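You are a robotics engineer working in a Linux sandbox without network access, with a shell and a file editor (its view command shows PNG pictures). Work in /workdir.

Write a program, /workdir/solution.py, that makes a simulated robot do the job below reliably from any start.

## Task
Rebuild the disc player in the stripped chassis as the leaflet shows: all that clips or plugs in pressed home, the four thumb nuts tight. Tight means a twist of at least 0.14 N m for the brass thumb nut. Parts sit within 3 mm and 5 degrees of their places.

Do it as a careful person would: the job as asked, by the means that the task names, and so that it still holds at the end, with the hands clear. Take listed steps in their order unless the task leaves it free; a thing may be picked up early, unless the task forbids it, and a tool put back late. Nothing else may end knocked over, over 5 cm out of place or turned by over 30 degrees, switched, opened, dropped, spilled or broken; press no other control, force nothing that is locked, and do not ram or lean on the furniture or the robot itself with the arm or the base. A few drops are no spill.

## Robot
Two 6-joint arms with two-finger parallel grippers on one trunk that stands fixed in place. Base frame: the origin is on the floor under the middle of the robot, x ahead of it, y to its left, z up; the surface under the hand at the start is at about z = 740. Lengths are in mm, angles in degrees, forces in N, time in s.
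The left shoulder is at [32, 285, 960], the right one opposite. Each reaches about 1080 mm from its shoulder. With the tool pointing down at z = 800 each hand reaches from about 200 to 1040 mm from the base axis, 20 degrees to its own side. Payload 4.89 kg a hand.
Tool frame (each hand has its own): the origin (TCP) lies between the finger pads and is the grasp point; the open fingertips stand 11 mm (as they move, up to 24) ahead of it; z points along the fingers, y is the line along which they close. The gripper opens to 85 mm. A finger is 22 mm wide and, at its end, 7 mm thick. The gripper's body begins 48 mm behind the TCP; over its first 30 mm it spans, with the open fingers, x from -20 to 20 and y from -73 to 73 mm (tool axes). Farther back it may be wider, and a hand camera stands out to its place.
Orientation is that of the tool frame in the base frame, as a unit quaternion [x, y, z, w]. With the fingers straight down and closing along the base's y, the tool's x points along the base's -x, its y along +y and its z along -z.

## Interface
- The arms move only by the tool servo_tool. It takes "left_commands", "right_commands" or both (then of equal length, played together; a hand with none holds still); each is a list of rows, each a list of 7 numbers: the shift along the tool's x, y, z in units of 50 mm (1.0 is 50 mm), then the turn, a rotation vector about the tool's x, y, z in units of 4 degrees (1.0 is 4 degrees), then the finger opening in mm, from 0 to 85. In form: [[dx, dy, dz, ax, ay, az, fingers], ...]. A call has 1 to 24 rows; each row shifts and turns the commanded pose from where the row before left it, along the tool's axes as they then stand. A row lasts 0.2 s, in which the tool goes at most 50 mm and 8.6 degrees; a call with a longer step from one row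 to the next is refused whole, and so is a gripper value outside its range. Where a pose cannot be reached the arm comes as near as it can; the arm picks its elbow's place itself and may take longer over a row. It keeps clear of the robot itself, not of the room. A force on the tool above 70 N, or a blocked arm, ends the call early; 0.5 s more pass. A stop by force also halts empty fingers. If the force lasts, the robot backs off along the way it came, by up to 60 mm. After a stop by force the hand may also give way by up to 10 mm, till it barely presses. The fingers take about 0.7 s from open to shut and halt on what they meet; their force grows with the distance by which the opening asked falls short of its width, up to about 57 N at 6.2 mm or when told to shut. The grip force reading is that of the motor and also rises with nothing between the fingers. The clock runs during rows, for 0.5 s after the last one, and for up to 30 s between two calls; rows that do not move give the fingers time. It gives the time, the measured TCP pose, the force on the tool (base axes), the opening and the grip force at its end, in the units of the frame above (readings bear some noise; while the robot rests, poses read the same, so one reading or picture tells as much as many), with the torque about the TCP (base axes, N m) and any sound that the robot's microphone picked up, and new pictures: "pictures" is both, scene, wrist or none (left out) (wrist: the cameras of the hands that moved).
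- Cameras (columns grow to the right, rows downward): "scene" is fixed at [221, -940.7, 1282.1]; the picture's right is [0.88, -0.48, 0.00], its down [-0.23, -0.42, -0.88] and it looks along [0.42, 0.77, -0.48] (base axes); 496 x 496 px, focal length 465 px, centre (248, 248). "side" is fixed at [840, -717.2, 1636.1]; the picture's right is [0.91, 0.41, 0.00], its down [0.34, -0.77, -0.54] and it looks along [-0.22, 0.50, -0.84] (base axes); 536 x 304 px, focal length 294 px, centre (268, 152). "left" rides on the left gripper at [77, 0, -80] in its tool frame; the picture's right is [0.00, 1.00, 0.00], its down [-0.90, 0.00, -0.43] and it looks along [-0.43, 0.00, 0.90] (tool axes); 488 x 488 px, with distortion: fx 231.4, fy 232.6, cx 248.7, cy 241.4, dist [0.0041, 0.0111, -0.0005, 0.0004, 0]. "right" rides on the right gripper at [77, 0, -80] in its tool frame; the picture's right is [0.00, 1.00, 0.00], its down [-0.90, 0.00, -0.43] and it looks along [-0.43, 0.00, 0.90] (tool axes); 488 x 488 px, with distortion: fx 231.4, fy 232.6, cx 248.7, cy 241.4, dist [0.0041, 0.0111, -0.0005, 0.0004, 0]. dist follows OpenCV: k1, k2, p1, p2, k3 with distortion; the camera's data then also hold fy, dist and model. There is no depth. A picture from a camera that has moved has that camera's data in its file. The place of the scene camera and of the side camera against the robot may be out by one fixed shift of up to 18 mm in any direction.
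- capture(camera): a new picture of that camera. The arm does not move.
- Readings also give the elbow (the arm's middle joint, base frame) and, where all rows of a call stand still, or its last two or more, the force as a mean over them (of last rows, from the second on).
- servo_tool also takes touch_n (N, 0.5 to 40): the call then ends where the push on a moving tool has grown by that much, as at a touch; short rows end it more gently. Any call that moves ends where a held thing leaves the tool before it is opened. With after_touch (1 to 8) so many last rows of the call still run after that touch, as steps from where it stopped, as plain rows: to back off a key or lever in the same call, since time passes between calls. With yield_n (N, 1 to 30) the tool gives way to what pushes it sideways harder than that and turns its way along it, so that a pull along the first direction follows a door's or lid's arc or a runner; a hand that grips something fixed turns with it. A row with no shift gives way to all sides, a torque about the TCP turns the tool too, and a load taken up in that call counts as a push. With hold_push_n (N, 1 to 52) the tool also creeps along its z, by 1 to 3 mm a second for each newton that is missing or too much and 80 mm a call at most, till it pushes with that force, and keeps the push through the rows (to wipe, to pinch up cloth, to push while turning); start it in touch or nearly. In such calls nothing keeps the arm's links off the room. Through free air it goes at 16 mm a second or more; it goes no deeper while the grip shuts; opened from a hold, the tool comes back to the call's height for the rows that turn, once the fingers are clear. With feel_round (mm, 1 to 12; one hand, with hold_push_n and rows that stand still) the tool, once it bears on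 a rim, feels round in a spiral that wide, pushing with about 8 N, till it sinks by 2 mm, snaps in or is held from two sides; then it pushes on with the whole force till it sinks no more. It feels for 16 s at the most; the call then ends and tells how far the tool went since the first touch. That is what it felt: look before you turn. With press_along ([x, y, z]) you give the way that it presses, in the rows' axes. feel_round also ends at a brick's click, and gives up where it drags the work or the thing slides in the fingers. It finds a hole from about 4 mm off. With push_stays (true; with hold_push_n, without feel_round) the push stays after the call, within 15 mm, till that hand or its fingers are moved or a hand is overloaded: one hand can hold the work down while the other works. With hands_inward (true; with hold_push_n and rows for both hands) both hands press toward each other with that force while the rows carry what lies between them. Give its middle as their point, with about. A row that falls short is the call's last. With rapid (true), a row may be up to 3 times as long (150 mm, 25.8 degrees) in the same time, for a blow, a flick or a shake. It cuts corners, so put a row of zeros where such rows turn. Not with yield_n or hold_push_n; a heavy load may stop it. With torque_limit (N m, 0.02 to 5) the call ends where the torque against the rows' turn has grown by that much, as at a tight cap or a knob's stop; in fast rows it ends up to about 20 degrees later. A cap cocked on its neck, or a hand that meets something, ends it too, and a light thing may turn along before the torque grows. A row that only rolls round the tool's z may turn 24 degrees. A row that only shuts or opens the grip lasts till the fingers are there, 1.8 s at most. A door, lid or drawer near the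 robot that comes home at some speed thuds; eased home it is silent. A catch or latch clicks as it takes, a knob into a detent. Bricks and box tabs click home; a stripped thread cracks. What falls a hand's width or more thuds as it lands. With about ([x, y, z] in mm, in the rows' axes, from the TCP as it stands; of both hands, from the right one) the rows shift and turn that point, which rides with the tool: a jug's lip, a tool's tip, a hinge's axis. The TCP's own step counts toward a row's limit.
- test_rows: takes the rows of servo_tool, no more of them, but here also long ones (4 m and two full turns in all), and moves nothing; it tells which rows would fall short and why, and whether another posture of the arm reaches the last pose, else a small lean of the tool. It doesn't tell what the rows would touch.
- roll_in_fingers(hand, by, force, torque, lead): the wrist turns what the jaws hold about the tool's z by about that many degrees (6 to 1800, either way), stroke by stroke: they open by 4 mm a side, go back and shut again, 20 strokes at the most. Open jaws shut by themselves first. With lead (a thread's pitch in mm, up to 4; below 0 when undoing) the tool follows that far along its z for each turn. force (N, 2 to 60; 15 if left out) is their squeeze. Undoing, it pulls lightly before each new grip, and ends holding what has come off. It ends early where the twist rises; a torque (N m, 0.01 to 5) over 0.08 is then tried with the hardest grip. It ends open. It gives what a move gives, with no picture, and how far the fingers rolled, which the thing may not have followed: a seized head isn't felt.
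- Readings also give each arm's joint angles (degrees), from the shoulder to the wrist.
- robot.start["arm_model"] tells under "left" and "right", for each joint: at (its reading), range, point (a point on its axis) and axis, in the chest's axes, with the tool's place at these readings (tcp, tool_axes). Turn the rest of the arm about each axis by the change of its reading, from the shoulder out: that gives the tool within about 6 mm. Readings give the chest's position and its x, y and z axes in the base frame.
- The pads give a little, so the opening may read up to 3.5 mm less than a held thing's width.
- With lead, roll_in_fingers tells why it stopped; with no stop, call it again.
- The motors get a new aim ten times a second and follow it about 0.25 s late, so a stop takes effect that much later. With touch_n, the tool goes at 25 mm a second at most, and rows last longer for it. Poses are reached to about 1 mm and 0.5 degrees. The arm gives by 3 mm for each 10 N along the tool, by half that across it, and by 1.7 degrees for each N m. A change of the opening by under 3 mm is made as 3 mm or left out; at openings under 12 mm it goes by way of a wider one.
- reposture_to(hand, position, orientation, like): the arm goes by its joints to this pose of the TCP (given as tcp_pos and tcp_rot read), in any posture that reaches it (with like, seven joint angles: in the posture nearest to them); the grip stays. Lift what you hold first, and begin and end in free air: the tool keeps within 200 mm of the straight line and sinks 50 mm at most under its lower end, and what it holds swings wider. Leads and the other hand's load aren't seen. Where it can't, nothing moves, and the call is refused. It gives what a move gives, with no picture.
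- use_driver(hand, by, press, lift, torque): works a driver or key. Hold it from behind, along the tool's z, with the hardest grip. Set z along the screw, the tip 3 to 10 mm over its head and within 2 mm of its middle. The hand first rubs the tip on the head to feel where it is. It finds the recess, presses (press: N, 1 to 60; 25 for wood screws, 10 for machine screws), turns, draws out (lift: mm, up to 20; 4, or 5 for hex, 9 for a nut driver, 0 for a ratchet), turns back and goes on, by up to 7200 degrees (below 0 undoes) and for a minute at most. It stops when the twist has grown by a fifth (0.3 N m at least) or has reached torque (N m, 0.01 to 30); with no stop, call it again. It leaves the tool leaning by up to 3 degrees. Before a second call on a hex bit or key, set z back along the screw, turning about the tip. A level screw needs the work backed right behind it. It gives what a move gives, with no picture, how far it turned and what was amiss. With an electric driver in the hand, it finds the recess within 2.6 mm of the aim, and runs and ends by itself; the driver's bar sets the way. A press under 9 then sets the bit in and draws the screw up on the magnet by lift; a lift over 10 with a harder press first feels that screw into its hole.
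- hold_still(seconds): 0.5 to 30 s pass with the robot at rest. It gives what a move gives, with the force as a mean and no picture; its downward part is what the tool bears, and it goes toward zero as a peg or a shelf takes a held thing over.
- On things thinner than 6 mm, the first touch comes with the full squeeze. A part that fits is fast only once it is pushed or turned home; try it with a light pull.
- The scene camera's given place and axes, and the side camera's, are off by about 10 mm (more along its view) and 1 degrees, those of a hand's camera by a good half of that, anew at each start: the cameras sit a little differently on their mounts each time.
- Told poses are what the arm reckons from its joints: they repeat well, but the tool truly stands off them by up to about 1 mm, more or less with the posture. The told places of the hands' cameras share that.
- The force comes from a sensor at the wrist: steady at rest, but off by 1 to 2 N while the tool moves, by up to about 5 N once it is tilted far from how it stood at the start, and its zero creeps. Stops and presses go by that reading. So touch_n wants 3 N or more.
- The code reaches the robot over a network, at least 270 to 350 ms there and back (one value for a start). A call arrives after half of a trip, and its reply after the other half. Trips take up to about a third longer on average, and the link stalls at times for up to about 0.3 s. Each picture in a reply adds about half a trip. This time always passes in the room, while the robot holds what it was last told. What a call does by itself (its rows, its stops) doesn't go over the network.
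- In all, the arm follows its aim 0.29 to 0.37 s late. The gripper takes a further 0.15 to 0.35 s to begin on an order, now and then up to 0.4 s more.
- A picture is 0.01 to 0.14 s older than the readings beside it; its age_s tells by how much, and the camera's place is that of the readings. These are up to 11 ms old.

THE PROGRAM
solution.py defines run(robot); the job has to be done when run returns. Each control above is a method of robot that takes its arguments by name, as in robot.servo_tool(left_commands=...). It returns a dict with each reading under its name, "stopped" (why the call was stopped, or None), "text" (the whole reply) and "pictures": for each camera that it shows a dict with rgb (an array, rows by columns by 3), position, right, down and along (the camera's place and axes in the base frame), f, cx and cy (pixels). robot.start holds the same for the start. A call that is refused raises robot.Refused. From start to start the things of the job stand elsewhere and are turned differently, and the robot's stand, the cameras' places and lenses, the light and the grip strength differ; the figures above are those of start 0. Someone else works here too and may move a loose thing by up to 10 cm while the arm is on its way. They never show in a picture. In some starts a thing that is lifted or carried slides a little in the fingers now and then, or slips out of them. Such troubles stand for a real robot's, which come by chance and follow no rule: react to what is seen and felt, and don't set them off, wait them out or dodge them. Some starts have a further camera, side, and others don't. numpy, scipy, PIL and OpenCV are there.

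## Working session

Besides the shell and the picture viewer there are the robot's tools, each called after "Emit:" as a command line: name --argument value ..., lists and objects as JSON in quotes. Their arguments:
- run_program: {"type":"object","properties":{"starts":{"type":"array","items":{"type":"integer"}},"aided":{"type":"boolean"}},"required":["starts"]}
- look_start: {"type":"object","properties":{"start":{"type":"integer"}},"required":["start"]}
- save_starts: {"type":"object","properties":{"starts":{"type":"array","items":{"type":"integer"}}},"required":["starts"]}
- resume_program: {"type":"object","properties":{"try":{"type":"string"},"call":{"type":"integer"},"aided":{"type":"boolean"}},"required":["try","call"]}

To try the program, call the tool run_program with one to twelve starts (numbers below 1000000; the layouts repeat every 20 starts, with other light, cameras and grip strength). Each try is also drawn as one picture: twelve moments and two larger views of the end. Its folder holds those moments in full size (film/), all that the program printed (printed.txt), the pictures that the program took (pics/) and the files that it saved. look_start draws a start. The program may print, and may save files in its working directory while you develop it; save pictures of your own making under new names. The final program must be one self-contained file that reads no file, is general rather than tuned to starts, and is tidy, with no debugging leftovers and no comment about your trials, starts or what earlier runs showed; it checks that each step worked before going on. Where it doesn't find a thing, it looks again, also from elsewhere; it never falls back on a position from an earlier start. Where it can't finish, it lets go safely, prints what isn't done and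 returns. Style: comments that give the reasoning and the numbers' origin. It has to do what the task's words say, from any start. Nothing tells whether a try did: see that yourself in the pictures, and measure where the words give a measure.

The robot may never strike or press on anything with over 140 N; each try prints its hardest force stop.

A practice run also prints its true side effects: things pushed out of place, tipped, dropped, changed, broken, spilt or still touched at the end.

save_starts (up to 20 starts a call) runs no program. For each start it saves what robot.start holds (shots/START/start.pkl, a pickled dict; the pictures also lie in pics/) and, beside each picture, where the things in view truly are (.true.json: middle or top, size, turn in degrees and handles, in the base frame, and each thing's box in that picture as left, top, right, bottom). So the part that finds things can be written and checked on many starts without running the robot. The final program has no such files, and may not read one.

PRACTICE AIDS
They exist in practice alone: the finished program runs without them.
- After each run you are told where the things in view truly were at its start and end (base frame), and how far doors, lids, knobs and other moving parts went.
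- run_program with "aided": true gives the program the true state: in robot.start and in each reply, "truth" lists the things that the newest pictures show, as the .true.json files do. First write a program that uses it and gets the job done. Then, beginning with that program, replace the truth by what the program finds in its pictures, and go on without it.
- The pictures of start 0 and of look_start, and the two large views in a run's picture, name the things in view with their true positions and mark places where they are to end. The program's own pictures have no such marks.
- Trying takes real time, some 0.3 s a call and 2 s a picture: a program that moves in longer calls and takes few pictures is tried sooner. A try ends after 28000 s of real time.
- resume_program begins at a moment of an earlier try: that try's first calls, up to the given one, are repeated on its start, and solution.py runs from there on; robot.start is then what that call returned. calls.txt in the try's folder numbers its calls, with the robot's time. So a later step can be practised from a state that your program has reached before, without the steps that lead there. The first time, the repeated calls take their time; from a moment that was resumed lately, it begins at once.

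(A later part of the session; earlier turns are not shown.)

```bash
cd /workdir && cat src/j_job.py src/bb_kinds.py
```

```text
# ---------------------------------------------------------------------------------------------
# The job
# ---------------------------------------------------------------------------------------------

class Job(Fitting):
    plan_in_hand = None

    def loose(self, step):
        return [part for part in self.room.parts if part.kind.name == step.name and not part.home]

    def choose(self, step, shunned):
        """The best next move for a step: a part of its kind to the seat, or else to a place
        from which it can get there. Shallower grips, a second hand and shoving come last."""
        kind = KINDS[step.name]
        loose = [part for part in self.loose(step) if part.place is not None]
        seats = [Goal(place, 0, "seat") for place in kind.spun(self.seat(step), 30)
                 if kind.solid is not FUSE or place[2, 2] > 0.99]
        plans = [self.plan(part, seats, shunned) for part in loose]
        for shallower, rank in itertools.product(SHALLOWER, range(3)):
            for part in () if any(plans) else loose:
                goals = self.resting_places(part, rank)
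                plans.append(self.way_round(part, goals, seats, shunned, shallower))
        return (cheapest(plans)
                or cheapest(self.plan_handover(part, seats, shunned) for part in loose)
                or cheapest(self.plan_shove(part, shunned) for part in loose))

    def way_round(self, part, goals, seats, *conditions):
        """The best move to one of these resting places from which the part can go on to its
        seat, at once or by way of a better resting place. None if there is none."""
        while plan := self.plan(part, goals, *conditions):
            goal = plan.goal
            better = [each for each in goals if each.cost < goal.cost]
            with part.supposed_at(goal.place):
                if self.plan(part, seats) or self.way_round(part, better, seats):
                    break
            goals = [each for each in goals if max(part.kind.apart(each.place, goal.place)) > 1]
        return plan

    def move_part(self, step, plan):
        if plan.goal.kind == "shove":
            return self.shove(plan)
        self.take(plan)
        if plan.goal.kind == "hand":
            self.hand_over(plan)
        if plan.goal.kind == "mat":
            self.put_down(plan, plan.goal.place, plan.grip.short)
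        elif plan.goal.kind == "holder":
            plan.part.place = self.insert(step, plan) @ plan.hold
            self.let_go(plan)
        else:
            self.put_in(step, plan)

    def put_back(self, plan):
        """Sets a held part down where it was taken, or else on a free piece of the mat."""
        solid = plan.part.kind.solid
        spot = self.room.free_spot(plan.arm.sign, but=[plan.part])
        foot = *apply(plan.start, solid.centre)[:2], solid.bottom(plan.start)
        for place in (plan.start, moved(plan.start, spot - foot)):
            try:
                return self.put_down(plan, place, 0)
            except Lost:
                raise
            except Trouble:
                self.draw_back(plan.arm)
        raise Stuck("it cannot be set down")

    def recover(self, plan, lost):
        """Frees the hand after a failed move, and sees where the part and the chassis are now."""
        arm, part, carried = plan.arm, plan.part, plan.hold is not None
        if carried and lost:
            arm.move([], rest=4)  # fingers that have lost their hold need this long to shut
        if carried and arm.opening > 1.5:
            with contextlib.suppress(Lost):
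                self.draw_back(arm)
                self.put_back(plan)
            lost = plan.hold is not None
        spot = (arm.tool if plan.hold is not None or part.place is None else part.place)[:3, 3]
        plan.hold = None
        self.draw_back(arm)
        with contextlib.suppress(Trouble):
            self.see_chassis(arm)
        if lost:
            hints, part.place = [] if part.place is None else [part.place], None
            with contextlib.suppress(Trouble):
                self.look_round([part], spot, hints)

    def draw_back(self, arm):
        """Takes the hand out of any tight place, by the way it came."""
        low = arm is self.active and arm.tool[2, 3] < self.room.frame[2, 3] + 110
        if low and arm.joints(back(arm.aim, 30)) is not None:
            arm.move([back(arm.aim, 30)], stride=5, touch_n=20)

    def look_anew(self, step, shunned, searches):
        """With no move in sight: seeks the step's parts where they seemed to be, then all over, and
        returns the first plan that comes of it. What cannot be moved may be something else."""
        loose = self.loose(step)
        closer = [functools.partial(self.look_round, loose, part.place[:3, 3])
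                  for part in loose if part.place is not None]
        for look in closer + searches:
            if look in searches:  # if its find proves false, the other searches come first
                searches.append(searches.pop(0))
            for part in loose:
                part.place = None
            with contextlib.suppress(Trouble):
                look()
            if plan := self.choose(step, shunned):
                return plan
        raise Stuck("it was not found, or cannot be taken as it lies")

    def attempt(self, step, plan):
        """Has a close look at the plan's part, and moves it if the plan still suits."""
        part, kind = plan.part, plan.part.kind
        if kind.solid is PANEL:  # its far ends need the chassis's yaw to 0.2 degrees
            self.see_chassis(plan.arm)
        suits = self.close_look(plan)
        part.home = not kind.catch and max(kind.apart(part.place, self.seat(step))) < 2.5
        if suits and not part.home:
            self.move_part(step, plan)

    def carry_out(self, step):
        """Tries a step until it is done. Turning a part over may take three moves by itself."""
        loose, shunned = self.loose(step), []
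        searches = self.searches(loose, 170) + self.searches(loose, 260)
        for _ in range(20):
            plan = self.choose(step, shunned) or self.look_anew(step, shunned, searches)
            self.plan_in_hand = plan
            try:
                self.attempt(step, plan)
                if plan.goal.cost:  # a detour grows dearer with use, lest it go in circles
                    shunned.append(plan.tool)
            except Trouble as trouble:
                print(f"{step.name}: {trouble}")
                shunned.append(plan.tool)
                self.recover(plan, isinstance(trouble, Lost))
            if plan.part.home:
                return
        raise Stuck("it failed too often")

    def work(self):
        self.survey()
        for step in STEPS:
            self.carry_out(step)

    def leave(self):
        """Sets down whatever is still held, and takes the hands away."""
        plan, arm = self.plan_in_hand, self.active
        if plan and plan.hold is not None:
            with contextlib.suppress(Trouble):
                arm.lower(max(arm.tool[2, 3] - BENCH, 1), 4)
            self.let_go(plan)
        if arm:
            try:
                self.park(arm)
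            except Trouble:
                arm.move([moved(arm.aim, 100 * Z)], stride=5, touch_n=15)


def run(robot):
    job = Job(robot)
    for stage in (job.work, job.leave):
        try:
            stage()
        except Exception as reason:  # whatever it is, the hand has to let go and the end be told
            print(f"Gave up: {reason}.")
    left = [part.kind.name for part in job.room.parts if not part.home]
    print("Not done: " + ", ".join(left) if left else "The player is rebuilt.")
# ---------------------------------------------------------------------------------------------
# The kinds of part: how each may lie, how it is held and how it goes in
# ---------------------------------------------------------------------------------------------

@dataclass(eq=False)
class Grip:
    tool: np.ndarray  # the tool's pose in the part's frame
    width: float = 0
    cost: float = 0
    seats: bool = False  # whether the part may be put in with it, or only be turned over
    short: float = 0  # how far over its goal the part is let go, since the fingers cannot follow
    spare: float = 0  # how much less deep it still holds


def grips(tip, closings, width, along=-Z, cost=0, seats=True, short=0, aside=(), spare=3):
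    """Grips with the fingertips at this point and the fingers along this direction, that close
    along one of these lines; the camera may be on either side. Where room is short, the
    fingers may also stand aside by one of these distances."""
    along, found = unit(np.array(along, float)), []
    for closing, offset in itertools.product(closings, (0, *aside)):
        centre = tip - along * fingertip(width) + offset * np.cross(closing, along)
        for line in (closing, -closing):
            tool = pose(centre, np.c_[np.cross(line, along), line, along])
            found.append(Grip(tool, width, cost + abs(offset) / 8, seats, short, spare))
    return found


turning_grips = functools.partial(grips, seats=False)


@dataclass(eq=False)
class Kind:
    name: str
    solid: Solid
    side: int  # where it is looked for first: 1 left of the chassis, -1 right of it, 0 behind
    rests: list  # how it may lie: (rotation, the turn about z after which it looks the same)
    grips: list
    entry: float  # how far over its seat it first meets its pegs, studs or guides
    catch: float = 0  # how far over its seat its clips or its thread hold it up; 0: it has none
    top: tuple = ()  # where the shut fingers press it, and the lines along which they may close
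    twins: list = ()  # turns about its middle after which it fits its seat as before
    spin: object = None  # the axis of a round part
    leans: tuple = ()  # by how much it may lean across the mat's edge
    bases: tuple = (-8, 0)  # it lies on the bench or on the mat
    falls: list = ()  # how else it may lie after a fall

    def alike(self, place):
        """This pose and its twins."""
        middle = pose(self.solid.centre)
        return [place] + [place @ middle @ twin @ inverse(middle) for twin in self.twins]

    def nearest(self, place, other):
        """Of all the poses that look like place, the one that is turned most nearly like other."""
        poses = self.alike(place)
        if self.spin is not None:
            axis = other[:3, :3] @ self.spin
            poses = [pose(each[:3, 3], (swing(axis, each[:3, :3] @ self.spin) @ other)[:3, :3])
                     for each in poses]
        return min(poses, key=lambda each: apart(each, other)[1])

    def spun(self, place, step, ahead=X):
        """This pose, its twins and, for a round part, their turns about its axis. The first turn
        has its x downward or, if the axis stands nearly upright, ahead."""
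        if self.spin is None:
            return self.alike(place)
        poses = []
        for each in self.alike(place):
            toward = each[:3, :3].T @ (ahead if abs(each[2, :3] @ self.spin) > 0.97 else -Z)
            phase = np.degrees(np.arctan2(toward @ np.cross(self.spin, X), toward @ X))
            poses += [each @ turn(self.spin, phase + k) for k in np.arange(0, 360, step)]
        return poses

    def tumbled(self, place):
        """A round part at the same spot with its axis in all directions, 45 degrees apart."""
        axes = [axis for axis in itertools.product((1.0, 0.0, -1.0), repeat=3) if any(axis)]
        return [pose(apply(place, self.solid.centre)) @ swing(Z, axis) @ pose(-self.solid.centre)
                for axis in unit(np.array(axes[:13 if self.twins else 26]))]

    def mistakes(self, place):
        """This pose and those most easily taken for it from afar: end for end, or for the fuse,
        a cap's length along."""
        if self.solid is FUSE:
            return [place @ shift(0, along, 0) for along in (0, -6, 6)]
        if self.twins:
            return [place]
        middle, upward = pose(self.solid.centre), np.argmax(place[2, :3] ** 2 / self.solid.size)
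        axis = X if self.spin is Z else (X, Y, Z)[upward]
        return [place, place @ middle @ turn(axis, 180) @ inverse(middle)]

    def settled(self, place, mat):
        """The pose laid flat on the nearest surface, or None if it is too far from that."""
        ups = [place[:3, :3] @ rest[2, :3] for rest, _ in (*self.rests, *self.falls)]
        if self.spin is not None:
            axis = place[:3, :3] @ self.spin
            ups = [np.sign(axis[2]) * axis] * (self.spin is Z) + [unit(Z - axis * axis[2])]
        up = max(ups, key=lambda each: each[2])
        middle = pose(apply(place, self.solid.centre))
        flat = middle @ swing(up, Z) @ inverse(middle) @ place
        drop = min(np.add(self.bases + DECKS, mat - self.solid.bottom(flat)), key=abs)
        return moved(flat, drop * Z) if angle(up, Z) < 10 and abs(drop) < 3 else None

    def apart(self, a, b):
        middle = pose(self.solid.centre)
        return apart(self.nearest(a, b) @ middle, b @ middle)


ALL_ROUND = [turn(Z, degrees)[:3, 0] for degrees in range(0, 180, 15)]
HALF_TURN = turn(Z, 180)
UPRIGHT, ON_A_SIDE = [(LEVEL, 360)], [(turn(X, 90), 360), (turn(X, -90), 360)]
# A part that lies on its side is taken with the fingers at 45 degrees, a corner of each pad
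# 1 mm over the ground: when the part stands up, they lean as far the other way. Fingers that
# lean by 20 degrees (0.36) suit a part that leans, or lies close by a wall.
# The large parts come first: once they are found, no piece of them can pass for a small one.
KINDS = {kind.name: kind for kind in [
    Kind("front panel", PANEL, 0, UPRIGHT,
         grips((0, 0, 30), [X], 10)
         + sum((turning_grips((way * 4, y, 23), [Z], 46, way * X, cost=abs(y) / 100)
                for way in (-1, 1) for y in (-90, -45, 45, 90)), []),
         entry=44, top=((0, 0, 46), [X, Y]), bases=(0,),
         falls=[(turn(Z, -25) @ turn(Y, roll), 50) for roll in (-90, 90)]),  # it keeps its heading
    Kind("drive", DRIVE, 1, UPRIGHT, grips((0, 0, 15.5), ALL_ROUND, 28.3), entry=17),
    Kind("decoder board", DECODER, -1, UPRIGHT, grips((0, 0, 12), ALL_ROUND, 20),
         entry=6.5, catch=1.5, top=((0, 0, 27.6), ALL_ROUND)),
    Kind("mains board", MAINS, 1, UPRIGHT,
         grips((3.9, 0, 11), [Y], 26.2) + grips((3.9, 0, 11), [X], 27.4),
         entry=6.5, catch=1.5, top=((3.9, 0, 27.3), ALL_ROUND)),
    Kind("display", DISPLAY, -1, UPRIGHT + [(turn(Y, 90), 360)],
         grips((-3.9, 0, 23), [X], 9.4, aside=(-24, 24))
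         + grips((-9.6, 0, 14.4), [Y], 71.6, (1, 0, -1), short=10)
         + turning_grips((-1.8, 0, 22.2), [Z], 20.3, X, aside=(-20, 20))
         + turning_grips((-6.5, 0, 18), [Z], 36, -X, aside=(-38, -18, 18, 38))
         + sum((turning_grips((-2.5, way * 38, 18), [Z], 36, (-1, -way * 0.6, 0), cost=5)
                for way in (-1, 1)), []),
         entry=20.4, top=((0, 0, 36), [Y]), leans=(10,), falls=[(turn(Y, -90), 360)]),
    Kind("clamp bridge", BRIDGE, -1, [(LEVEL, 180)],
         grips((0, 0, 5), [X], 31.8) + grips((0, 0, 9), ALL_ROUND, 31.8, cost=0.7)
         + turning_grips((5.5, 0, 8.8), [Y], 31.8, (0.3, 0, -1)),
         entry=7.5, catch=2.5, top=((0, 0, 14), ALL_ROUND), twins=[HALF_TURN], leans=(8, 18, 30)),
    Kind("cooler", COOLER, -1, [(LEVEL, 180), (turn(Y, 90), 360)],
         grips((0, 0, 9), [Y], 30) + grips((0, 0, 9), [X], 28, cost=0.5)
         + turning_grips((0, 0, 11), [Y], 30, (0.36, 0, -1))
         + turning_grips((0, 0, 11), [X], 28, (0, 0.36, -1))
         + turning_grips((3, 0, 11.5), [Y], 30, (1, 0, -1), cost=1)
         + turning_grips((5, 0, 7), [Y], 54, (1, 0, 1), cost=1),
         entry=6.7, catch=1.5, top=((0, 0, 21), [X, Y]), twins=[HALF_TURN], leans=(18,),
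         falls=[(turn(Y, 180), 180)]),
    Kind("switch", SWITCH, 1, UPRIGHT + ON_A_SIDE + [(turn(Y, -90), 360)],
         grips((-18.5, 0, 9), [Y], 23.6) + grips((-18.5, 0, 16), [Y], 23.6, cost=0.5)
         + turning_grips((-17, 0, 13), [Y], 23.6, (0.36, 0, -1))
         + turning_grips((-4, 0, 10), [Y], 37.8, (-1, 0, -1), cost=1)
         + turning_grips((-4, 0, 17), [Y], 37.8, (-1, 0, 1), cost=1)
         + turning_grips((-1.5, 0, 10), [Y], 37.8, (1, 0, -1), cost=2)
         + sum((turning_grips((0, 0, 16), [Y], 37.8, (way * 0.36, 0, -1))
                + turning_grips((0, way * 23.5, 15), [X], 10.5, (0, -way * 0.36, -1), cost=1)
                + turning_grips((0, way * 13, 24), [X], 10.5, (0, -way, -1), cost=2)
                + turning_grips((0, way * 26.5, 17), [X], 10.5, (0, way * 0.36, -1), cost=1)
                for way in (-1, 1)), []),
         entry=30.2, leans=(20,),
         falls=[(turn(Y, -164), 360), (turn(Y, 180), 360), (turn(Y, 90), 360)]),
    Kind("tuner", TUNER, -1, UPRIGHT + ON_A_SIDE,
         grips((-3, 0, 23.5), [Y], 11.6)  # held by its ends it would pivot on the socket's rim
         + sum((turning_grips((4.5, way * 3, 10.2), [X], 51, (0, -way, -1))
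                + turning_grips((0, way * 3, 13), [X], 42, (0, -way, 1), cost=1)
                + turning_grips((4.5, way * 3, 18), [X], 51, way * Y) for way in (-1, 1)), [])
         + turning_grips((0, 0, 14), [Y], 11.6, (-1, 0, -1), cost=1),
         entry=6.6, catch=4, top=((0, 0, 26.6), [X, Y]), leans=(15,), bases=(-8, 0, 1.4),
         falls=[(turn(Y, 180), 360), (turn(Y, -90), 360)]),
    Kind("thumb nut", NUT, -1, [(LEVEL, 0), (turn(X, 180), 0), (turn(X, 90), 360)],
         grips((0, 0, 4.6), [Y], 19.2, short=3.8)  # any lower, they would meet the drive's bar
         + turning_grips((0, 0, 8.5), [Y], 19.2) + turning_grips((5, 0, 5), [Y], 19.2)
         + turning_grips((0.8, 0, 5.5), [Y], 19.2, (1, 0, -1), short=3)
         + turning_grips((5, 0, 5.2), [Y], 19.2, (1, 0, 1), short=3.5)
         + turning_grips((3, 0, 6.4), [Z], 12.8, X, aside=(-6, 6)),
         entry=10, catch=5.3, spin=Z, leans=(30,)),
    Kind("damper", DAMPER, 1, [(LEVEL, 0), (turn(X, 90), 180)],
         grips((0, 0, 3), [Y], 16, aside=(5, 8))
         + grips((1, 0, 4.5), [Y], 16, (0.36, 0, -1), cost=0.5)
         + turning_grips((6, 0, 5.5), [Y], 16, (0.27, 0, -1))
         + turning_grips((4, 0, 6), [Y], 16, X, aside=(6,))
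         + turning_grips((-0.8, 0, 4), [Y], 16, (1, 0, -1), short=4.5)
         + turning_grips((3, 0, 12.5), [Y], 16, (1, 0, 0.36))
         + turning_grips((3, 0, 15), [Y], 16, (1, 0, 0.36), cost=1)
         + turning_grips((5, 0, 6), [Z], 12, X, aside=(-6, 6))
         + turning_grips((-1, 0, 6), [Z], 12, X, cost=1, aside=(-6, 6)),
         entry=29, twins=[turn(X, 180)], spin=Z, leans=(30,)),
    Kind("fuse", FUSE, 1, [(LEVEL, 180)],
         # Held by the upper half of its ends, it dips into its clips before the pads land on them.
         grips((0, 0, 0), [Y], 32, short=2.7, aside=(5, 8), spare=0.7)
         + turning_grips((10, 0, -1.5), [Y], 32, cost=2, spare=0.7)
         + turning_grips((0, 0, -2), [X], 5.8, aside=(8, 16, 19, 22), spare=0.7)
         + turning_grips((0, 19, -1), [X], 5.8, (0, 0.2, -1), cost=2.5, spare=0),
         entry=7, catch=3, top=((0, 0, 2.8), [Y]), twins=[HALF_TURN], spin=Y, leans=(15,),
         bases=(-8, 0, 8)),
]}


@dataclass
class Step:
    name: str
    carrier: str  # what the part sits on
    seat: tuple  # where, in the carrier's frame


# The leaflet's steps in their order.
STEPS = [
    Step("decoder board", "chassis", (12, -128, 22.9)),
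    Step("mains board", "chassis", (8, 138, 22.9)),
    Step("switch", "chassis", (98.8, 138.1, 29.2)),
    Step("fuse", "mains board", (-40, 0, 10.6)),
    Step("tuner", "decoder board", (6.35, -31, 9.3)),
    Step("cooler", "decoder board", (-38, 2, 4.8)),
    *(Step("damper", "chassis", (*stud, FLOOR)) for stud in STUDS),
    Step("drive", "chassis", (8, 8, 27)),
    *(Step("thumb nut", "chassis", (*stud, 34)) for stud in STUDS),
    Step("clamp bridge", "drive", (0, 0, 23.5)),
    Step("display", "chassis", (-70, -116, FLOOR)),
    Step("front panel", "chassis", (-91, 0, FLOOR)),
]
```

```bash
cd /workdir && cat src/d_search.py
```

```text
# ---------------------------------------------------------------------------------------------
# Searching: where on the bench do several pictures agree with a part's outline and colours?
# ---------------------------------------------------------------------------------------------

# Each material's usual tone (see View.tones) and its spread, measured under many lights.
TONES = {
    "mat": ((0, 0.01, 0), (0.25, 0.08, 0.04)),
    "wood": ((0, 0.81, 0.06), (0.3, 0.16, 0.05)),
    "green": ((-0.5, 0.28, 0.33), (0.35, 0.2, 0.17)),
    "brown": ((-0.35, 1.1, 0), (0.35, 0.4, 0.07)),
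    "yellow": ((0, 1.17, 0.29), (0.4, 0.35, 0.12)),
    "brass": ((-0.35, 1.45, 0.28), (0.45, 0.45, 0.15)),
    "blue": ((-0.45, -0.5, -0.03), (0.35, 0.22, 0.06)),
    "black": ((-0.75, 0.25, -0.05), (0.35, 0.14, 0.06)),
    "glass": ((-1.1, 0.25, 0.05), (0.45, 0.4, 0.15)),
    "metal": ((0.05, 0.4, -0.01), (0.4, 0.25, 0.06)),
    "steel": ((0.15, 0.25, 0), (0.35, 0.12, 0.05)),
    "white": ((0.35, 0.4, 0), (0.25, 0.17, 0.05)),
    "red": ((-0.8, 1.1, -0.36), (0.45, 0.4, 0.15)),
    "hole": ((-1.2, 0.3, 0), (0.6, 0.7, 0.15)),
}


def tone_match(tones, material):
    """From -1, where a tone is that of the bare mat or bench, to 1 for the material's."""
    def likelihood(name):
        mean, width = np.float32(TONES[name])
        return (1 + (((tones - mean) / width) ** 2).sum(-1) / 4) ** -3.5 / width.prod()

    own = likelihood(material)
    return 2 * own / (own + likelihood("mat") + likelihood("wood") + 1.5) - 1


def surface(solid, eye, count, margin=0):
    """Rays from an eye into the solid's box: the points they hit and the material there, and
    the points in the box that the other rays were aimed at."""
    shares = np.random.default_rng(0).uniform(-0.5, 0.5, (count, 3))
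    aims = solid.centre + (solid.size + 2 * margin) * shares
    depth, piece, _ = solid.cast(eye, unit(aims - eye))
    hit = np.isfinite(depth)
    return eye + unit(aims - eye)[hit] * depth[hit, None], solid.material[piece[hit]], aims[~hit]


def likeness(solid, place, views, things):
    """How well the pictures show the solid's colours at this pose and not round it, -1 to 1.
    Small patches count for more than their share: it is they that tell a part's ends apart."""
    found, around = {}, []
    for view in views:
        local, hiders = inverse(view.camera) @ place, view.hiders(things)
        points, material, beside = surface(solid, inverse(local)[:3, 3], 700, 5)
        seen, beside = apply(local, points), apply(local, beside)
        shown = view.shows(seen, hiders)
        for name in set(material[shown]) & set(TONES):
            tones = view.tones(seen[shown & (material == name)])
            found.setdefault(name, []).extend(tone_match(tones, name))
        # Only bare ground counts as what is round it, so these rays are followed to their end.
        standing = [each for each in hiders if each[0] is not GROUND]
        beside = beside[view.shows(1e3 * beside, standing)]
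        if len(beside) and found:
            commonest = max(found, key=lambda name: len(found[name]))
            around.extend(tone_match(view.tones(beside), commonest))
    if not found:
        return 0.0
    own = np.average([np.mean(each) for each in found.values()],
                     weights=[len(each) ** 0.5 for each in found.values()])
    return own - (np.mean(np.maximum(around, 0)) if around else 0)


class Relief:
    """Edges and colours at each cell of a grid over the bench, level by level, as the mean of
    all views that see the cell. What really lies at a level agrees between views; the rest
    smears out. area holds the grid's corners in the frame, whose z is the mat's top."""

    LEVEL, SIDES, RIM = 4, 12, 40  # mm between levels; directions of edges; spare cells all round
    BARRED = -15000  # less than a template's 122 points can make up

    def __init__(self, views, frame, area, things, cell=2):
        self.frame, self.corner, self.cell, self.cache = frame, np.array(area[0], float), cell, {}
        self.size = tuple(((np.array(area[1]) - area[0]) // cell).astype(int).tolist())
        self.cells = np.dstack(np.meshgrid(*map(np.arange, self.size))) * cell + self.corner
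        self.maps = [self.flatten(view, things) for view in views]

    def flatten(self, view, things):
        """A view laid out on the mat's plane: edge direction (doubled, so that its sign drops
        out), tones, and whether the pixel is of use. Also the camera's place over that plane."""
        camera = inverse(self.frame) @ view.camera
        x, y = (start + self.cell * np.arange(-self.RIM, count + self.RIM, 0.5)
                for start, count in zip(self.corner, self.size))
        seen = apply(inverse(camera), np.dstack([*np.meshgrid(x, y), np.zeros((len(y), len(x)))]))
        pixels = view.project(seen)
        usable = (sample(view.bare(things), pixels / view.COARSE)
                  * view.inside(pixels, 2) * (seen[..., 2] > 30))
        tones = view.tones(seen)
        gx, gy = (cv2.Sobel(tones, cv2.CV_32F, k, 1 - k) / 8 for k in (1, 0))
        edge = np.dstack([(gx * gx - gy * gy).sum(2), 2 * (gx * gy).sum(2)])
        strength = np.sqrt(np.linalg.norm(edge, axis=2, keepdims=True)) + 1e-6
        edge = cv2.GaussianBlur(edge / (strength * (strength + 0.06)), (0, 0), 1.0)
        layers = np.dstack([edge, tones, np.ones_like(usable)]) * usable[..., None]
        return np.ascontiguousarray(layers[::2, ::2], np.float32), camera[:3, 3]

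    def layer(self, level, what):
        """The evidence at a level, in hundredths, for a material or an edge's direction."""
        if level not in self.cache:
            stack = []
            for layers, eye in self.maps:
                # A higher plane's picture is the mat's, shrunk toward the point under the camera.
                scale = eye[2] / max(eye[2] - level * self.LEVEL, 1)
                foot = (eye[:2] - self.corner) / self.cell
                stack.append(cv2.warpAffine(
                    layers, np.c_[scale * np.eye(2), foot * (1 - scale) + self.RIM], self.size,
                    flags=cv2.INTER_LINEAR | cv2.WARP_INVERSE_MAP))
            stack = np.array(stack)
            total, whole = stack.sum(0), stack[..., 5:] > 0.99
            tones, count = np.sort(np.where(whole, stack[..., 2:5], 9), axis=0), whole.sum(0)[None]
            # The median of the views' tones leaves glare out.
            median = (np.take_along_axis(tones, np.maximum(count - 1, 0) // 2, 0)
                      + np.take_along_axis(tones, count // 2, 0))[0] / 2
            edge = total[..., :2] / (total[..., 5:] + 0.5)
            self.cache[level] = edge, median, count[0, ..., 0] > 0
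        if (level, what) not in self.cache:
            edge, tones, seen = self.cache[level]
            if what in TONES:
                found = tone_match(tones, what) * seen
            else:
                phase = 2 * np.pi * what / self.SIDES
                found = edge @ np.float32([-np.cos(phase), -np.sin(phase)])
            self.cache[level, what] = np.rint(100 * found).astype(np.int16)
        return self.cache[level, what]

    def heights(self, things):
        """For each cell, the height of the topmost of these things; -inf where none lies."""
        spots = apply(self.frame, np.insert(self.cells, 2, 0, axis=2)).reshape(-1, 3)
        eye = apply(self.frame, (0, 0, 1e6))
        return 1e6 - first_hit(things, eye, unit(spots - eye)).reshape(self.cells.shape[:2])

    def tally(self, mask, cells, wanted):
        """For each cell of the mask, the sum of the wanted evidence at these offsets (column,
        row, level) from it."""
        score = np.where(mask, 0, self.BARRED).astype(np.int16)
        (width, height), (rows, columns) = self.size, mask.shape
        for (i, j, level), what in zip(cells.astype(int).tolist(), wanted):
            if -columns < i < width and -rows < j < height:
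                source = self.layer(level, what)[max(j, 0):j + rows, max(i, 0):i + columns]
                score[max(-j, 0):, max(-i, 0):][:source.shape[0], :source.shape[1]] += source
        return score

    def matches(self, solid, rest, period, stances, count):
        """The best poses of a solid that rests so, as (score, pose); it looks the same again
        after turning by period degrees. Each stance is a lean, the height of the solid's lowest
        point, and a mask of the cells where it may lie like that."""
        rest, found = rest @ pose(-solid.centre), []
        points, tangents, patches, materials = template(solid, rest)
        spots, hull = np.vstack([points, patches]), apply(rest, solid.creases(3)[0])
        # From one yaw to the next, the farthest point moves by little more than a cell.
        arc = np.radians(period) * np.linalg.norm(spots[:, :2], axis=1).max()
        yaws = np.linspace(0, period, max(int(arc / self.cell / 1.3), 1), endpoint=False)
        for lean, base, mask in stances:
            left, top, columns, rows = cv2.boundingRect(mask.astype(np.uint8))
            for yaw in yaws if rows else ():
                turned = lean @ turn(Z, yaw)
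                heights = hull @ turned[2, :3]
                if np.ptp(heights) > 90:  # nothing here is high enough to prop it up so
                    continue
                turned[2, 3] = base - heights.min()
                cells = np.rint(apply(turned, spots) / (self.cell, self.cell, self.LEVEL))
                headings = np.arctan2(tangents @ turned[1, :3], tangents @ turned[0, :3])
                sides = np.rint(headings / np.pi * self.SIDES) % self.SIDES
                score = self.tally(mask[top:top + rows, left:left + columns],
                                   cells + (left, top, 0), sides.tolist() + materials)
                for _ in range(count):
                    _, best, _, (i, j) = cv2.minMaxLoc(score)
                    place = self.frame @ shift(*self.cells[top + j, left + i], 0) @ turned @ rest
                    found.append((best / 100 / len(points), place))
                    cv2.circle(score, (i, j), int(12 / self.cell), self.BARRED, -1)
        return found


def template(solid, rest):
    """What shows from straight above: edge points with their tangents, and patches of colour."""
    random, eye = np.random.default_rng(0), apply(inverse(rest), (0.1, 0.2, 2000))
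    points, tangents = solid.outline(eye, 1.5)
    few = np.resize(random.permutation(len(points)), 100)
    patches, material, _ = surface(solid, eye, 1500)
    groups = [np.flatnonzero(material == name) for name in TONES]
    shares = np.sqrt([len(group) for group in groups])
    some = np.concatenate([group[:round(22 * share / shares.sum())]
                           for group, share in zip(groups, shares)])
    return (apply(rest, points[few]), tangents[few] @ rest[:3, :3].T,
            apply(rest, patches[some]), material[some].tolist())


def best_views(views, solid, place, things, count):
    """The views that show most of the solid, and largest."""
    shares = np.random.default_rng(0).uniform(-0.4, 0.4, (24, 3))
    spots, ranked = apply(place, solid.centre + solid.size * shares), []
    for view in views:
        seen = apply(inverse(view.camera), spots)
        ranked.append(view.shows(seen, view.hiders(things)).mean() / np.linalg.norm(seen.mean(0)))
    return [views[k] for k in np.argsort(ranked)[::-1][:count] if ranked[k] > 0.3 * max(ranked)]


def upright_at(solid, place):
    """A frame at the solid's middle with the base's axes, as seen from the solid's own."""
    return inverse(place) @ pose(apply(place, solid.centre))


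def firmness(kind, place, views, things):
    """From 0 to 1: whether edges of its own hold a part at this pose against every motion.

    What merely resembles it borrows the edges of other things, or edges that all run one way or
    lie at one end. A true part's edges are worth 0.13 or more even for the least held motion."""
    # A motion that no edge tells is not held, unless it is a round part's spin.
    spin = np.r_[0, 0, 0, 0 * Z if kind.spin is None else kind.spin]
    found, expected = 1e-3 * np.outer(spin, spin), 1e-3 * np.eye(6)
    for view in views:
        edges = view.edges(kind.solid, place, things, 4)
        if len(edges):
            weight = edges.nearest(np.zeros(len(edges)), 1.2)[1]
            for thing in things:
                weight[edges.run_along(view.known_edges(*thing))] = 0
            found = found + (edges.slope.T * weight) @ edges.slope
            expected = expected + edges.slope.T @ edges.slope
    return min(eigh(found, expected, eigvals_only=True)[0] / 0.13, 1)


def examine(kind, place, views, things):
    """Fits a rough pose to the views. Returns how much it then looks like the part, and the pose.
    What reaches into the bench or another thing is no part, however like it looks."""
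    solid = kind.solid
    views, lean = best_views(views, solid, place, things, 5), min(10, 400 / solid.extent)
    for _ in range(2):
        freedom = leeway(upright_at(solid, place), (2, 2, 2), (lean, lean, lean / 2))
        place, worth = fit(solid, place, views, freedom, things, reach=9)
    overlap = -min(solid.bottom(place) - BENCH, *(clearance((solid, place), each, -2.5)
                   for each in things if each[0] not in (HOLDERS, LEAFLET)))
    score = worth + 0.3 * likeness(solid, place, views, things) - 0.08 * (overlap - 2.5)
    return score * max(firmness(kind, place, views, things), 0.3), place


def jostle(kind, score, place, views, things):
    """Tries to better a doubtful find by fitting it from poses all round it."""
    solid, starts = kind.solid, kind.tumbled(place) if kind.spin is Z else ()
    if solid is PANEL:  # its long edges fit as well when it is shifted along them
        starts = [place @ shift(0, y, 0) for y in range(-60, 61, 12)]
    for start in starts:
        score, place = max((score, place), examine(kind, start, views, things), key=first)
    for step in np.random.default_rng(0).normal(size=(12, 6)) if kind.spin is not Z else ():
        freedom = leeway(upright_at(solid, place), (4, 4, 3), [min(14, 400 / solid.extent)] * 3)
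        start = place @ twist(freedom @ step)
        score, place = max((score, place), examine(kind, start, views, things), key=first)
    return score, place


def play(solid, place):
    """How far a pose that was found from afar may be off."""
    return leeway(upright_at(solid, place), (1.5, 1.5, 1), [min(4, 150 / solid.extent)] * 3)


def measure(solid, guesses, views, things):
    """Fits guesses to views from near by, and returns the best as (score, the fit's worth, pose).
    The first guess is the likeliest; another has to be clearly better."""
    tries = []
    for k, place in enumerate(guesses):
        for reach in (12, 5):
            place, worth = fit(solid, place, views, play(solid, place), things, reach)
        # Glare can spoil the colours of two views, and must not outvote a large part's many edges.
        colours = max(likeness(solid, place, views, things), -10 / solid.extent)
        tries.append((worth + 0.3 * colours - 0.04 * bool(k), worth, place))
    return max(tries, key=first)


def by_its_buttons(place, views, things):
    """The front panel's outline does not tell which way round it is, and little of a shift along
    it. Its pale buttons settle both; where they fail to show, they are on the side not seen."""
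    spots = np.array([[(-5.02, y, z + dz) for y, z in BUTTONS] for dz in (0, -9, 9)])

    def evidence(place):
        total = 0.3 * (place[1, 1] + place[2, 2])  # in doubt, it is turned as in its holder
        for view in views:
            local = inverse(view.camera) @ place
            seen = apply(local, spots)
            if unit(seen[0, 1]) @ local[:3, 0] > 0.3:
                middle, below, above = view.tones(seen)[..., 0]
                shown = view.shows(np.vstack(seen), view.hiders(things)).reshape(3, -1).all(0)
                total += (np.clip(middle - np.maximum(below, above), 0, 0.6) - 0.15) @ shown
        return total

    middle = pose(PANEL.centre)
    ways = [place] + [place @ middle @ turn(axis, 180) @ inverse(middle) for axis in (X, Y, Z)]
    near = max(ways, key=evidence)
    best = max((each @ shift(0, y, 0) for each in ways for y in range(-40, 41, 2)), key=evidence)
    return best if evidence(best) > max(evidence(near) + 0.4, 1) else near


def by_its_hole(place, views):
    """A nut's wheel fits the pictures either way round. Its dark hole tells where the boss is,
    since the hole's mouth stands 3.5 mm off the wheel on that side."""
    bore = [radius * turn(Z, phase)[:3, 0] for radius in (0.8, 1.8) for phase in range(0, 360, 45)]

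    def brightness(place):
        total = 0
        for view in views:
            local = inverse(view.camera) @ place
            mouth = NUT.size[2] * (local[:3, 3] @ local[:3, 2] < 0)
            total += view.tones(apply(local, bore + mouth * Z))[:, 0].sum()
        return total

    wheel = pose(NUT.middle[0])
    return min((place, place @ wheel @ turn(X, 180) @ inverse(wheel)), key=brightness)


def on_the_bench(kind, relief, heights):
    """The stances of a part outside the chassis; across the mat's edge it leans to the bench."""
    bare = np.isinf(heights)
    stances = [(LEVEL, base, bare) for base in kind.bases]
    for (axis, end), degrees in itertools.product(np.ndindex(2, 2), kind.leans):
        outward = (2 * end - 1) * (relief.cells[..., axis] - MAT[end, axis])
        astride = (outward > -4) & (outward < min(kind.solid.extent, 30) + 2)
        lean = turn(np.cross(Z, np.eye(3)[axis]), (2 * end - 1) * degrees)
        stances.append((lean, -MAT_THICKNESS, bare & astride))
    return stances


def in_the_chassis(kind, relief, heights):
    """The stances of a part that has dropped into the chassis. The panel stays on top of it."""
    if kind.solid is PANEL:
        return [(turn(X, degrees), base, np.isfinite(heights))
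                for degrees in (-4, 0, 4) for base in (40, 50, 59)]
    return [(LEVEL, deck, np.abs(heights - deck) < 4) for deck in DECKS]


def askew(kind, relief, heights):
    """The stances of a part that has come down with one end on something; a round one rolls off."""
    leans = itertools.product((X, Y), (-45, -30, -15, 15, 30, 45)) if kind.spin is None else ()
    return [(turn(axis, degrees), base, mask) for axis, degrees in leans
            for base, mask in ((0, np.isinf(heights)), (FLOOR, np.isfinite(heights)))]


def candidates(kind, rests, relief, stances, count):
    """Rough poses of a kind of part: a list for each of count spots, the likeliest first."""
    solid, found = kind.solid, []
    for rotation, period in rests:
        found += relief.matches(solid, rotation, period, stances, min(count, 7))
    spots, middles = [], np.zeros((0, 3))
    for score, place in sorted(found, key=first, reverse=True)[:1500]:
        gaps = np.linalg.norm(middles - apply(place, solid.centre), axis=1)
        if not len(gaps) or gaps.min() > max(12, 0.6 * solid.extent):
            if len(spots) < count and score > 0.1:
                spots.append([(score, place)])
                middles = np.vstack([middles, apply(place, solid.centre)])
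        else:
            spot = spots[gaps.argmin()]
            if (len(spot) < 4 and score > 0.75 * spot[0][0]
                    and all(kind.apart(place, other)[1] > 22 for _, other in spot)):
                spot.append((score, place))
    return [[place for _, place in spot] for spot in spots]


def search(kind, count, lists, views, things):
    """The poses, best first, at which the views show a part of this kind that is not among the
    things. The lists of candidates are gone through side by side, until count are certain.
    Parts score 0.3 to 0.85, and what merely resembles them 0.3 at most."""
    found, doubtful, known = [], [], [place for solid, place in things if solid is kind.solid]

    def scoring(least):
        kept = []
        for score, place in sorted(found, key=first, reverse=True):
            if score > least and all(kind.apart(place, other)[0] > 10 for other in known + kept):
                kept.append(place)
        return kept

    for rank, spots in enumerate(itertools.zip_longest(*lists)):
        if rank > count and len(scoring(0.36)) >= count:
            break
        for spot in filter(None, spots):
            score, place = max((examine(kind, place, views, things) for place in spot), key=first)
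            if kind.solid is PANEL:
                score, place = examine(kind, by_its_buttons(place, views, things), views, things)
            if score < 0.36:
                doubtful.append((score, place))
            elif score < 0.42 or angle(place[:3, 2], Z) > 10:
                found.append(jostle(kind, score, place, views, things))
            else:
                found.append((score, place))
    for score, place in sorted(doubtful, key=first, reverse=True)[:count + 4]:
        if score > 0.04 and len(scoring(0.36)) < count:
            found.append(jostle(kind, score, place, views, things))
    return scoring(0.27)


def find_chassis(views):
    """The chassis's rough pose, its open side toward the robot. Its mat lies on the bench."""
    within_reach = (320, -440), (1000, 440)
    relief = Relief(views, shift(0, 0, BENCH + MAT_THICKNESS), within_reach, [], cell=4)
    anywhere = [(LEVEL, CHASSIS.low[:, 2].min(), np.ones(relief.cells.shape[:2], bool))]
    _, place = max((relief.matches(CHASSIS, turn(Z, yaw), 0, anywhere, 1)[0]
                    for yaw in np.arange(-12, 13, 1.5)), key=first)
    return fit_chassis(place, views, (10, 6))
```

```bash
cd /workdir && cat src/b_models.py; cat dev/replay.py; cat dev/sheet2.py; for s in 210 236 224; do echo == $s; cat runs/067_start$s/printed.txt; done
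```

```text
# ---------------------------------------------------------------------------------------------
# The hand, the workplace and the parts. Sizes that the task does not give were measured in
# the hand cameras' pictures, to about 0.3 mm.
# ---------------------------------------------------------------------------------------------

def fingertip(opening):
    """How far the fingertips stand ahead of the TCP: 11 mm when open, and more as their
    57.5 mm links swing in."""
    return np.sqrt(57.5 ** 2 - (opening / 2 - 5.7) ** 2) - 33


def pads(opening):
    """The finger pads, true enough to measure by: rubber on a pale core, with round corners."""
    face, tip, pieces = opening / 2, fingertip(opening), []
    for material, span in (("rubber", (face, face + 1.3)), ("core", (face + 1.3, face + 6.5))):
        pieces += (box(material, (-11, 11), span, (tip - 37.5, tip - 4.5))
                   + box(material, (-6.5, 6.5), span, (tip - 37.5, tip))
                   + mirrored(rod(material, (6.5, tip - 4.5), 9, span, axis=1), axis=0))
    return Solid(mirrored(pieces))


@functools.cache
def hand(opening):
    """The room that the hand takes up, in the tool frame; opening in whole millimetres."""
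    face, tip = opening / 2, fingertip(opening)
    finger = (box("", (-11, 11), (face, face + 7), (tip - 38, tip))
              + box("", (-8, 8), (face + 7, face + 13), (tip - 40, tip - 4))
              + box("", (-15, 15), (face, face + 31), (tip - 60, tip - 39))
              + box("", (-20, 20), (0, face + 31), (-70, -47))
              + box("", (-20, 20), (0, 60 + opening / 6), (-105, min(tip - 75, -55))))
    return Solid(mirrored(finger) + rod("", (0, 0), 78, (-200, -84))
                 + box("", (-58, -30), (-20, 20), (-127, -76))  # connector
                 + box("", (30, 70), (-7, 7), (-127, -97))  # the camera's stalk
                 + box("", (63, 100), (-15, 15), (-118, -76)))  # the camera


# The player's frame: origin on the mat under the middle of the chassis, x toward the rear
# wall, y toward the mains board. Each part's own frame lies as the part does in the player.
BENCH, MAT_THICKNESS, FLOOR = 740, 8, 15
DECKS = FLOOR, 24.5, 34  # where a dropped part may lie in the chassis: floor, boards, drive
MAT = np.array([[-115, -440], [205, 440]])
STUDS = [(64, 64), (64, -48), (-48, 64), (-48, -48)]
POSTS = [*itertools.product((-46, 50), (-91, -165)), *itertools.product((-50, 52), (111, 165))]


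def peg(centre, diameter, base, shoulder, top):
    """A post with a snap peg on it."""
    return (rod("white", centre, diameter, (base, shoulder))
            + rod("white", centre, 3.5, (shoulder, top)))


CHASSIS = Solid(
    box("steel", (-100, 100), across(361), (11.5, FLOOR))
    + mirrored(box("steel", (-100, 100), (178.1, 180.5), (FLOOR, 59))
               + box("steel", (-100, -96.7), (169, 178.1), (FLOOR, 45.3))  # the panel's ribs
               + box("steel", (-85.6, -82), (169, 178.1), (FLOOR, 45.3)))
    + box("steel", (97.6, 100), (-180.5, 122.5), (FLOOR, 59))  # the rear wall and its notch
    + box("steel", (97.6, 100), (122.5, 153.7), (FLOOR, 28.8))
    + box("steel", (97.6, 100), (153.7, 180.5), (FLOOR, 59))
    + sum((peg(centre, 8, FLOOR, 22.5, 29) for centre in POSTS), [])
    + sum((rod("metal", centre, 5, (FLOOR, 44)) for centre in STUDS), [])
    + sum((box("black", x, y, (FLOOR, 35.4)) for x in ((-74.5, -71.25), (-68.75, -65.5))
           for y in ((-73, -62), (-170, -159))), []))  # the display's guides
UNDER_CHASSIS = Solid(box("", (-100, 100), across(361), (0, FLOOR)))  # flat parts would fit in

# The workplace is furnished round the chassis: mat, bench, wall, shelf, a crumpled cloth, the
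# leaflet on its stand, which is an A3 sheet that leans back, and the parts' foam holders.
GROUND = Solid(box("mat", *MAT.T, (-MAT_THICKNESS, 0))
               + box("wood", (-385, 420), (-900, 550), (-60, -MAT_THICKNESS)))
FURNITURE = Solid(box("", (415, 600), (-900, 900), (-60, 900))
                  + box("", (-1100, -96), (622, 900), (-60, 900)))
CLOTH = Solid(rod("", (-15, -580), 195, (-8, 36)) + rod("", (-52, -500), 76, (-8, 36)))
SHEET = Solid(box("paper", (0, 0.3), across(420), (0, 297)))
LEAFLET = Solid(box("paper", (-1, 12), across(422), (-6, 300))
                + box("paper", (12, 150), across(422), (-6, 200)))
LEAFLET_PLACE = shift(220, 0, -3) @ turn(Y, 30)
HOLDERS = Solid(
    box("pink", (67, 104), (-316, -308), (0, 8))  # for the tuner
    + sum((box("pink", x, y, (0, 20)) for x in ((144, 152), (154, 162))  # the display
           for y in ((-420, -410), (-334, -324))), [])
    + sum((box("pink", x, y, (0, 12)) for x in ((143.7, 151.7), (162.3, 170.3))  # the panel
           for y in ((-100, -80), (160, 180))), [])
    + sum((box("pink", x, y, (0, top))  # and the fuse
           for x, top in (((172, 176.5), 13), ((176.5, 183.5), 8), ((183.5, 188), 13))
           for y in ((275.5, 280.5), (299.5, 304.5))), []))


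def eyelets(xs, y):
    return mirrored(sum((disc("pad", (x, y), 8.8, 1.6) + disc("hole", (x, y), 4.5, 1.6)
                         for x in xs), []))


DECODER = Solid(
    box("green", across(130), across(88), (0, 1.6)) + eyelets((-58, 38), 37)
    + rod("navy", (0, 0), 20, (1.6, 27.6)) + disc("metal", (0, 0), 15.3, 27.6)  # capacitor
    + box("black", (-50, -26), (-11, 15), (1.6, 4.6))  # chip
    + peg((-38, 24), 7, 1.6, 4.4, 11.3) + peg((-38, -20), 7, 1.6, 4.4, 11.3)
    + box("black", (-12, 24.7), (-34.9, -27.1), (1.6, 9.3))  # the tuner's socket
    + box("black", (50.3, 63.3), (-28, 36), (1.6, 15.7)))  # jacks
MAINS = Solid(
    box("brown", across(130), across(68), (0, 1.6)) + eyelets((-58, 44), 27)
    + box("yellow", (-9.8, 17.6), across(25.6), (1.6, 27))  # transformer
    + box("black", (-1, 9), across(26.2), (1.6, 27.3))
    + rod("black", (47, 0), 19.5, (1.6, 21.6)) + disc("metal", (47, 0), 15, 21.6)  # capacitor
    + mirrored(box("metal", (-44.7, -35.3), (10.4, 17.2), (1.6, 13.7))))  # fuse clips
SWITCH = Solid(
    mirrored(box("black", (1.7, 5.25), across(37.8), (0, 27.8)), axis=0)  # flanges
    + box("black", across(10.5), across(30), (0, 27.8))
    + box("black", (-19.6, -5.25), across(23.6), (0, 23.6))
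    + box("red", (5.25, 7.4), across(15.8), (8, 21)))  # rocker
FUSE = Solid(rod("white", (0, 0), 5.6, (-10, 10), axis=1)
             + mirrored(rod("metal", (0, 0), 5.9, (10, 16), axis=1)))
TUNER = Solid(
    box("metal", across(42), across(11.6), (0, 26.6))
    + sum((box("metal", x, across(2), (-6.6, 0)) for x in ((-15, 3), (8.5, 15.5))), [])  # tongues
    + rod("brass", (0, 18), 7.7, (21, 30), axis=0))  # aerial socket
COOLER = Solid(
    box("metal", across(28), across(54), (0, 2.8)) + mirrored(disc("hole", (0, 22), 4.5, 2.8))
    + sum((box("metal", across(28), np.add(across(1.5), 4.75 * k), (2.8, 21))  # fins
           for k in range(-3, 4)), []))
DAMPER = Solid(rod("blue", (0, 0), 15.6, (0.2, 11.8)) + rod("hole", (0, 0), 4.8, (0.18, 11.82)))
DRIVE = Solid(
    box("black", across(136), across(136), (0, 7))
    + mirrored(mirrored(disc("hole", (56, 56), 6, 7)), axis=0)
    + rod("black", (0, 0), 23.7, (7, 17)) + rod("black", (0, 0), 28.3, (17, 21))  # motor, turntable
    + rod("brass", (0, 0), 12, (21, 23)) + rod("white", (-34, 30), 27, (7, 8.2))  # hub, gear
    + box("metal", (26, 52), across(26), (7, 14))  # laser
    + box("metal", (-68, -64), across(75.4), (7, 14.7))  # bar
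    + mirrored(rod("black", (0, 62), 9.8, (7, 23.5)) + rod("black", (0, 62), 3.5, (23.5, 31))))
NUT = Solid(rod("brass", (0, 0), 19.2, (3.5, 12.7))  # wheel
            + rod("brass", (0, 0), 11.5, (0, 3.5))  # boss
            + rod("hole", (0, 0), 5, (-0.02, 12.72)))
BRIDGE = Solid(
    box("black", across(23.6), across(138), (0, 4)) + mirrored(disc("hole", (0, 62), 4.6, 4))
    + mirrored(box("black", (9.6, 11.8), across(107.5), (4, 8)), axis=0)  # ribs
    + rod("black", (0, 0), 31.8, (4, 14))  # boss
    + disc("white", (0, 0), 21.7, 14) + disc("black", (0, 0), 5.8, 14))
DISPLAY = Solid(box("blue", across(1.6), across(100), (0, 36))
                + box("glass", (-8.6, -0.8), across(71.6), (12, 32.3)))
BUTTONS = [(y, 24.3) for y in (93, 106, 119, 146)]
PANEL = Solid(
    box("black", across(10), across(355), (0, 46))
    + box("slot", (-5.02, -4.5), (-53.6, 69.6), (24.4, 35.6))  # for the disc
    + box("slot", (-5.02, -4.5), (-157, -75), (15.3, 37))  # for the display
    + sum((rod("button", centre, 10.5, (-5.02, -4.5), axis=0) for centre in BUTTONS), []))
HOLDER_OF = {TUNER: shift(85.5, -312, 8), DISPLAY: shift(153, -372, 0), PANEL: shift(157, 40, 0)}
# Rebuilds a Job (calibration only) from the pictures of a plain run
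exec(open('/workdir/dev/rec.py').read())
import json,glob
from PIL import Image
class Fake: pass
def pic(run,n,side):
    f=f'/workdir/runs/{run}/pics/{n:03d}_{side}';j=json.load(open(f+'.json'));j['rgb']=np.array(Image.open(f+'.png').convert('RGB'));return j
def numbers(run,side): return sorted(int(os.path.basename(f)[:3]) for f in glob.glob(f'/workdir/runs/{run}/pics/*_{side}.png'))
def job_run(run):
    r=Fake();r.start=pickle.load(open('/workdir/shots/%d/start.pkl'%int(run.split('start')[1]),'rb')) if os.path.exists('/workdir/shots/%d'%int(run.split('start')[1])) else pickle.load(open('/workdir/shots/0/start.pkl','rb'));r.start.setdefault('text','')
    job=Job(r)
    for s,arm in job.arms.items():
        N=numbers(run,arm.side)[:6];V=[View(pic(run,n,arm.side),arm.eye,o) for n,o in zip(N,(85.2,85.2,60,25,85.2,85.2))]
        find_fingers(arm.eye,V[:2]);F,w=find_chassis(V[1:2]);F=calibrate(arm.eye,V[1:],F)[0];find_cast(arm.eye,V[1:],F)
        job.room.frame=job.room.chassis=F
    return job
def views(job,run,side,ns,o=85.2): return [View(pic(run,n,side),job.arms[1 if side=='left' else -1].eye,o) for n in ns]
import sys,json,glob,os
from PIL import Image, ImageDraw
run,size=sys.argv[1],int(sys.argv[2]);ns=sys.argv[3:];cols=1800//size
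W=Image.new('RGB',(min(cols,len(ns))*size,-(-len(ns)//cols)*size))
for i,n in enumerate(ns):
    f=glob.glob(f'/workdir/runs/{run}/pics/{int(n):03d}_*.png')[0]
    im=Image.open(f).rotate(180).resize((size,size));ImageDraw.Draw(im).text((4,4),n,fill=(255,255,0));W.paste(im,((i%cols)*size,(i//cols)*size))
W.save('/workdir/view/a.png')
== 210
mains board: it is not where it was
switch: it slipped out of the fingers
Gave up: it was not found, or cannot be taken as it lies.
Not done: switch, fuse, tuner, cooler, damper, damper, damper, damper, drive, thumb nut, thumb nut, thumb nut, thumb nut, clamp bridge, display, front panel
== 236
fuse: the fingers did not close on it
Gave up: it was not found, or cannot be taken as it lies.
Not done: fuse, tuner, cooler, damper, damper, damper, damper, drive, thumb nut, thumb nut, thumb nut, thumb nut, clamp bridge, display, front panel
== 224
fuse: it is not where it was
fuse: it does not go in
fuse: the arm was stopped on its way
fuse: it is not where it was
fuse: it is not where it was
fuse: the fingers met something
fuse: the fingers met something
fuse: the fingers did not close on it
fuse: the fingers met something
fuse: it slipped out of the fingers
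fuse: the fingers met something
fuse: the fingers met something
Gave up: it failed too often.
Not done: fuse, tuner, cooler, damper, damper, damper, damper, drive, thumb nut, thumb nut, thumb nut, thumb nut, clamp bridge, display, front panel
```

```bash
cd /workdir && python3 dev/sheet2.py 067_start210 450 121 122 123 124 125 127 137 138 139 140 142 144 && sed -n '100,160p' runs/067_start210/calls.txt | cut -c1-170
```

```text
100 321.1 s servo_tool
101 323.1 s servo_tool
102 325.2 s servo_tool
103 327.6 s servo_tool
104 329.7 s servo_tool
105 335.4 s servo_tool
106 341.1 s servo_tool
107 343.1 s servo_tool
108 345.3 s servo_tool
109 347.6 s servo_tool
110 349.5 s servo_tool
111 351.4 s servo_tool
112 353.5 s servo_tool
113 385.2 s servo_tool
114 388.1 s servo_tool
115 389.9 s servo_tool
116 392.1 s servo_tool
117 393.7 s servo_tool
118 396.0 s servo_tool
119 399.9 s servo_tool
120 401.9 s servo_tool
121 404.3 s servo_tool
122 406.2 s servo_tool
123 408.4 s servo_tool
124 410.4 s servo_tool
125 435.3 s servo_tool
126 437.0 s servo_tool
127 439.6 s servo_tool
128 441.7 s servo_tool
129 473.0 s servo_tool
130 475.9 s servo_tool
131 479.6 s servo_tool
132 482.4 s servo_tool
133 484.4 s servo_tool
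134 486.4 s servo_tool
135 489.1 s servo_tool
136 492.5 s servo_tool
137 495.4 s servo_tool
138 528.3 s servo_tool
139 531.0 s servo_tool
140 534.0 s servo_tool
141 537.6 s servo_tool
142 540.9 s servo_tool
143 544.0 s servo_tool
144 546.9 s servo_tool
145 549.7 s servo_tool
146 553.1 s servo_tool
147 556.0 s servo_tool
148 589.1 s servo_tool
149 593.5 s servo_tool
150 595.1 s servo_tool
151 597.0 s servo_tool
152 599.2 s servo_tool
153 634.7 s servo_tool
154 638.6 s servo_tool
155 640.4 s servo_tool
156 642.4 s servo_tool
157 644.3 s servo_tool
158 679.0 s servo_tool
159 683.3 s servo_tool
160 685.0 s servo_tool
```

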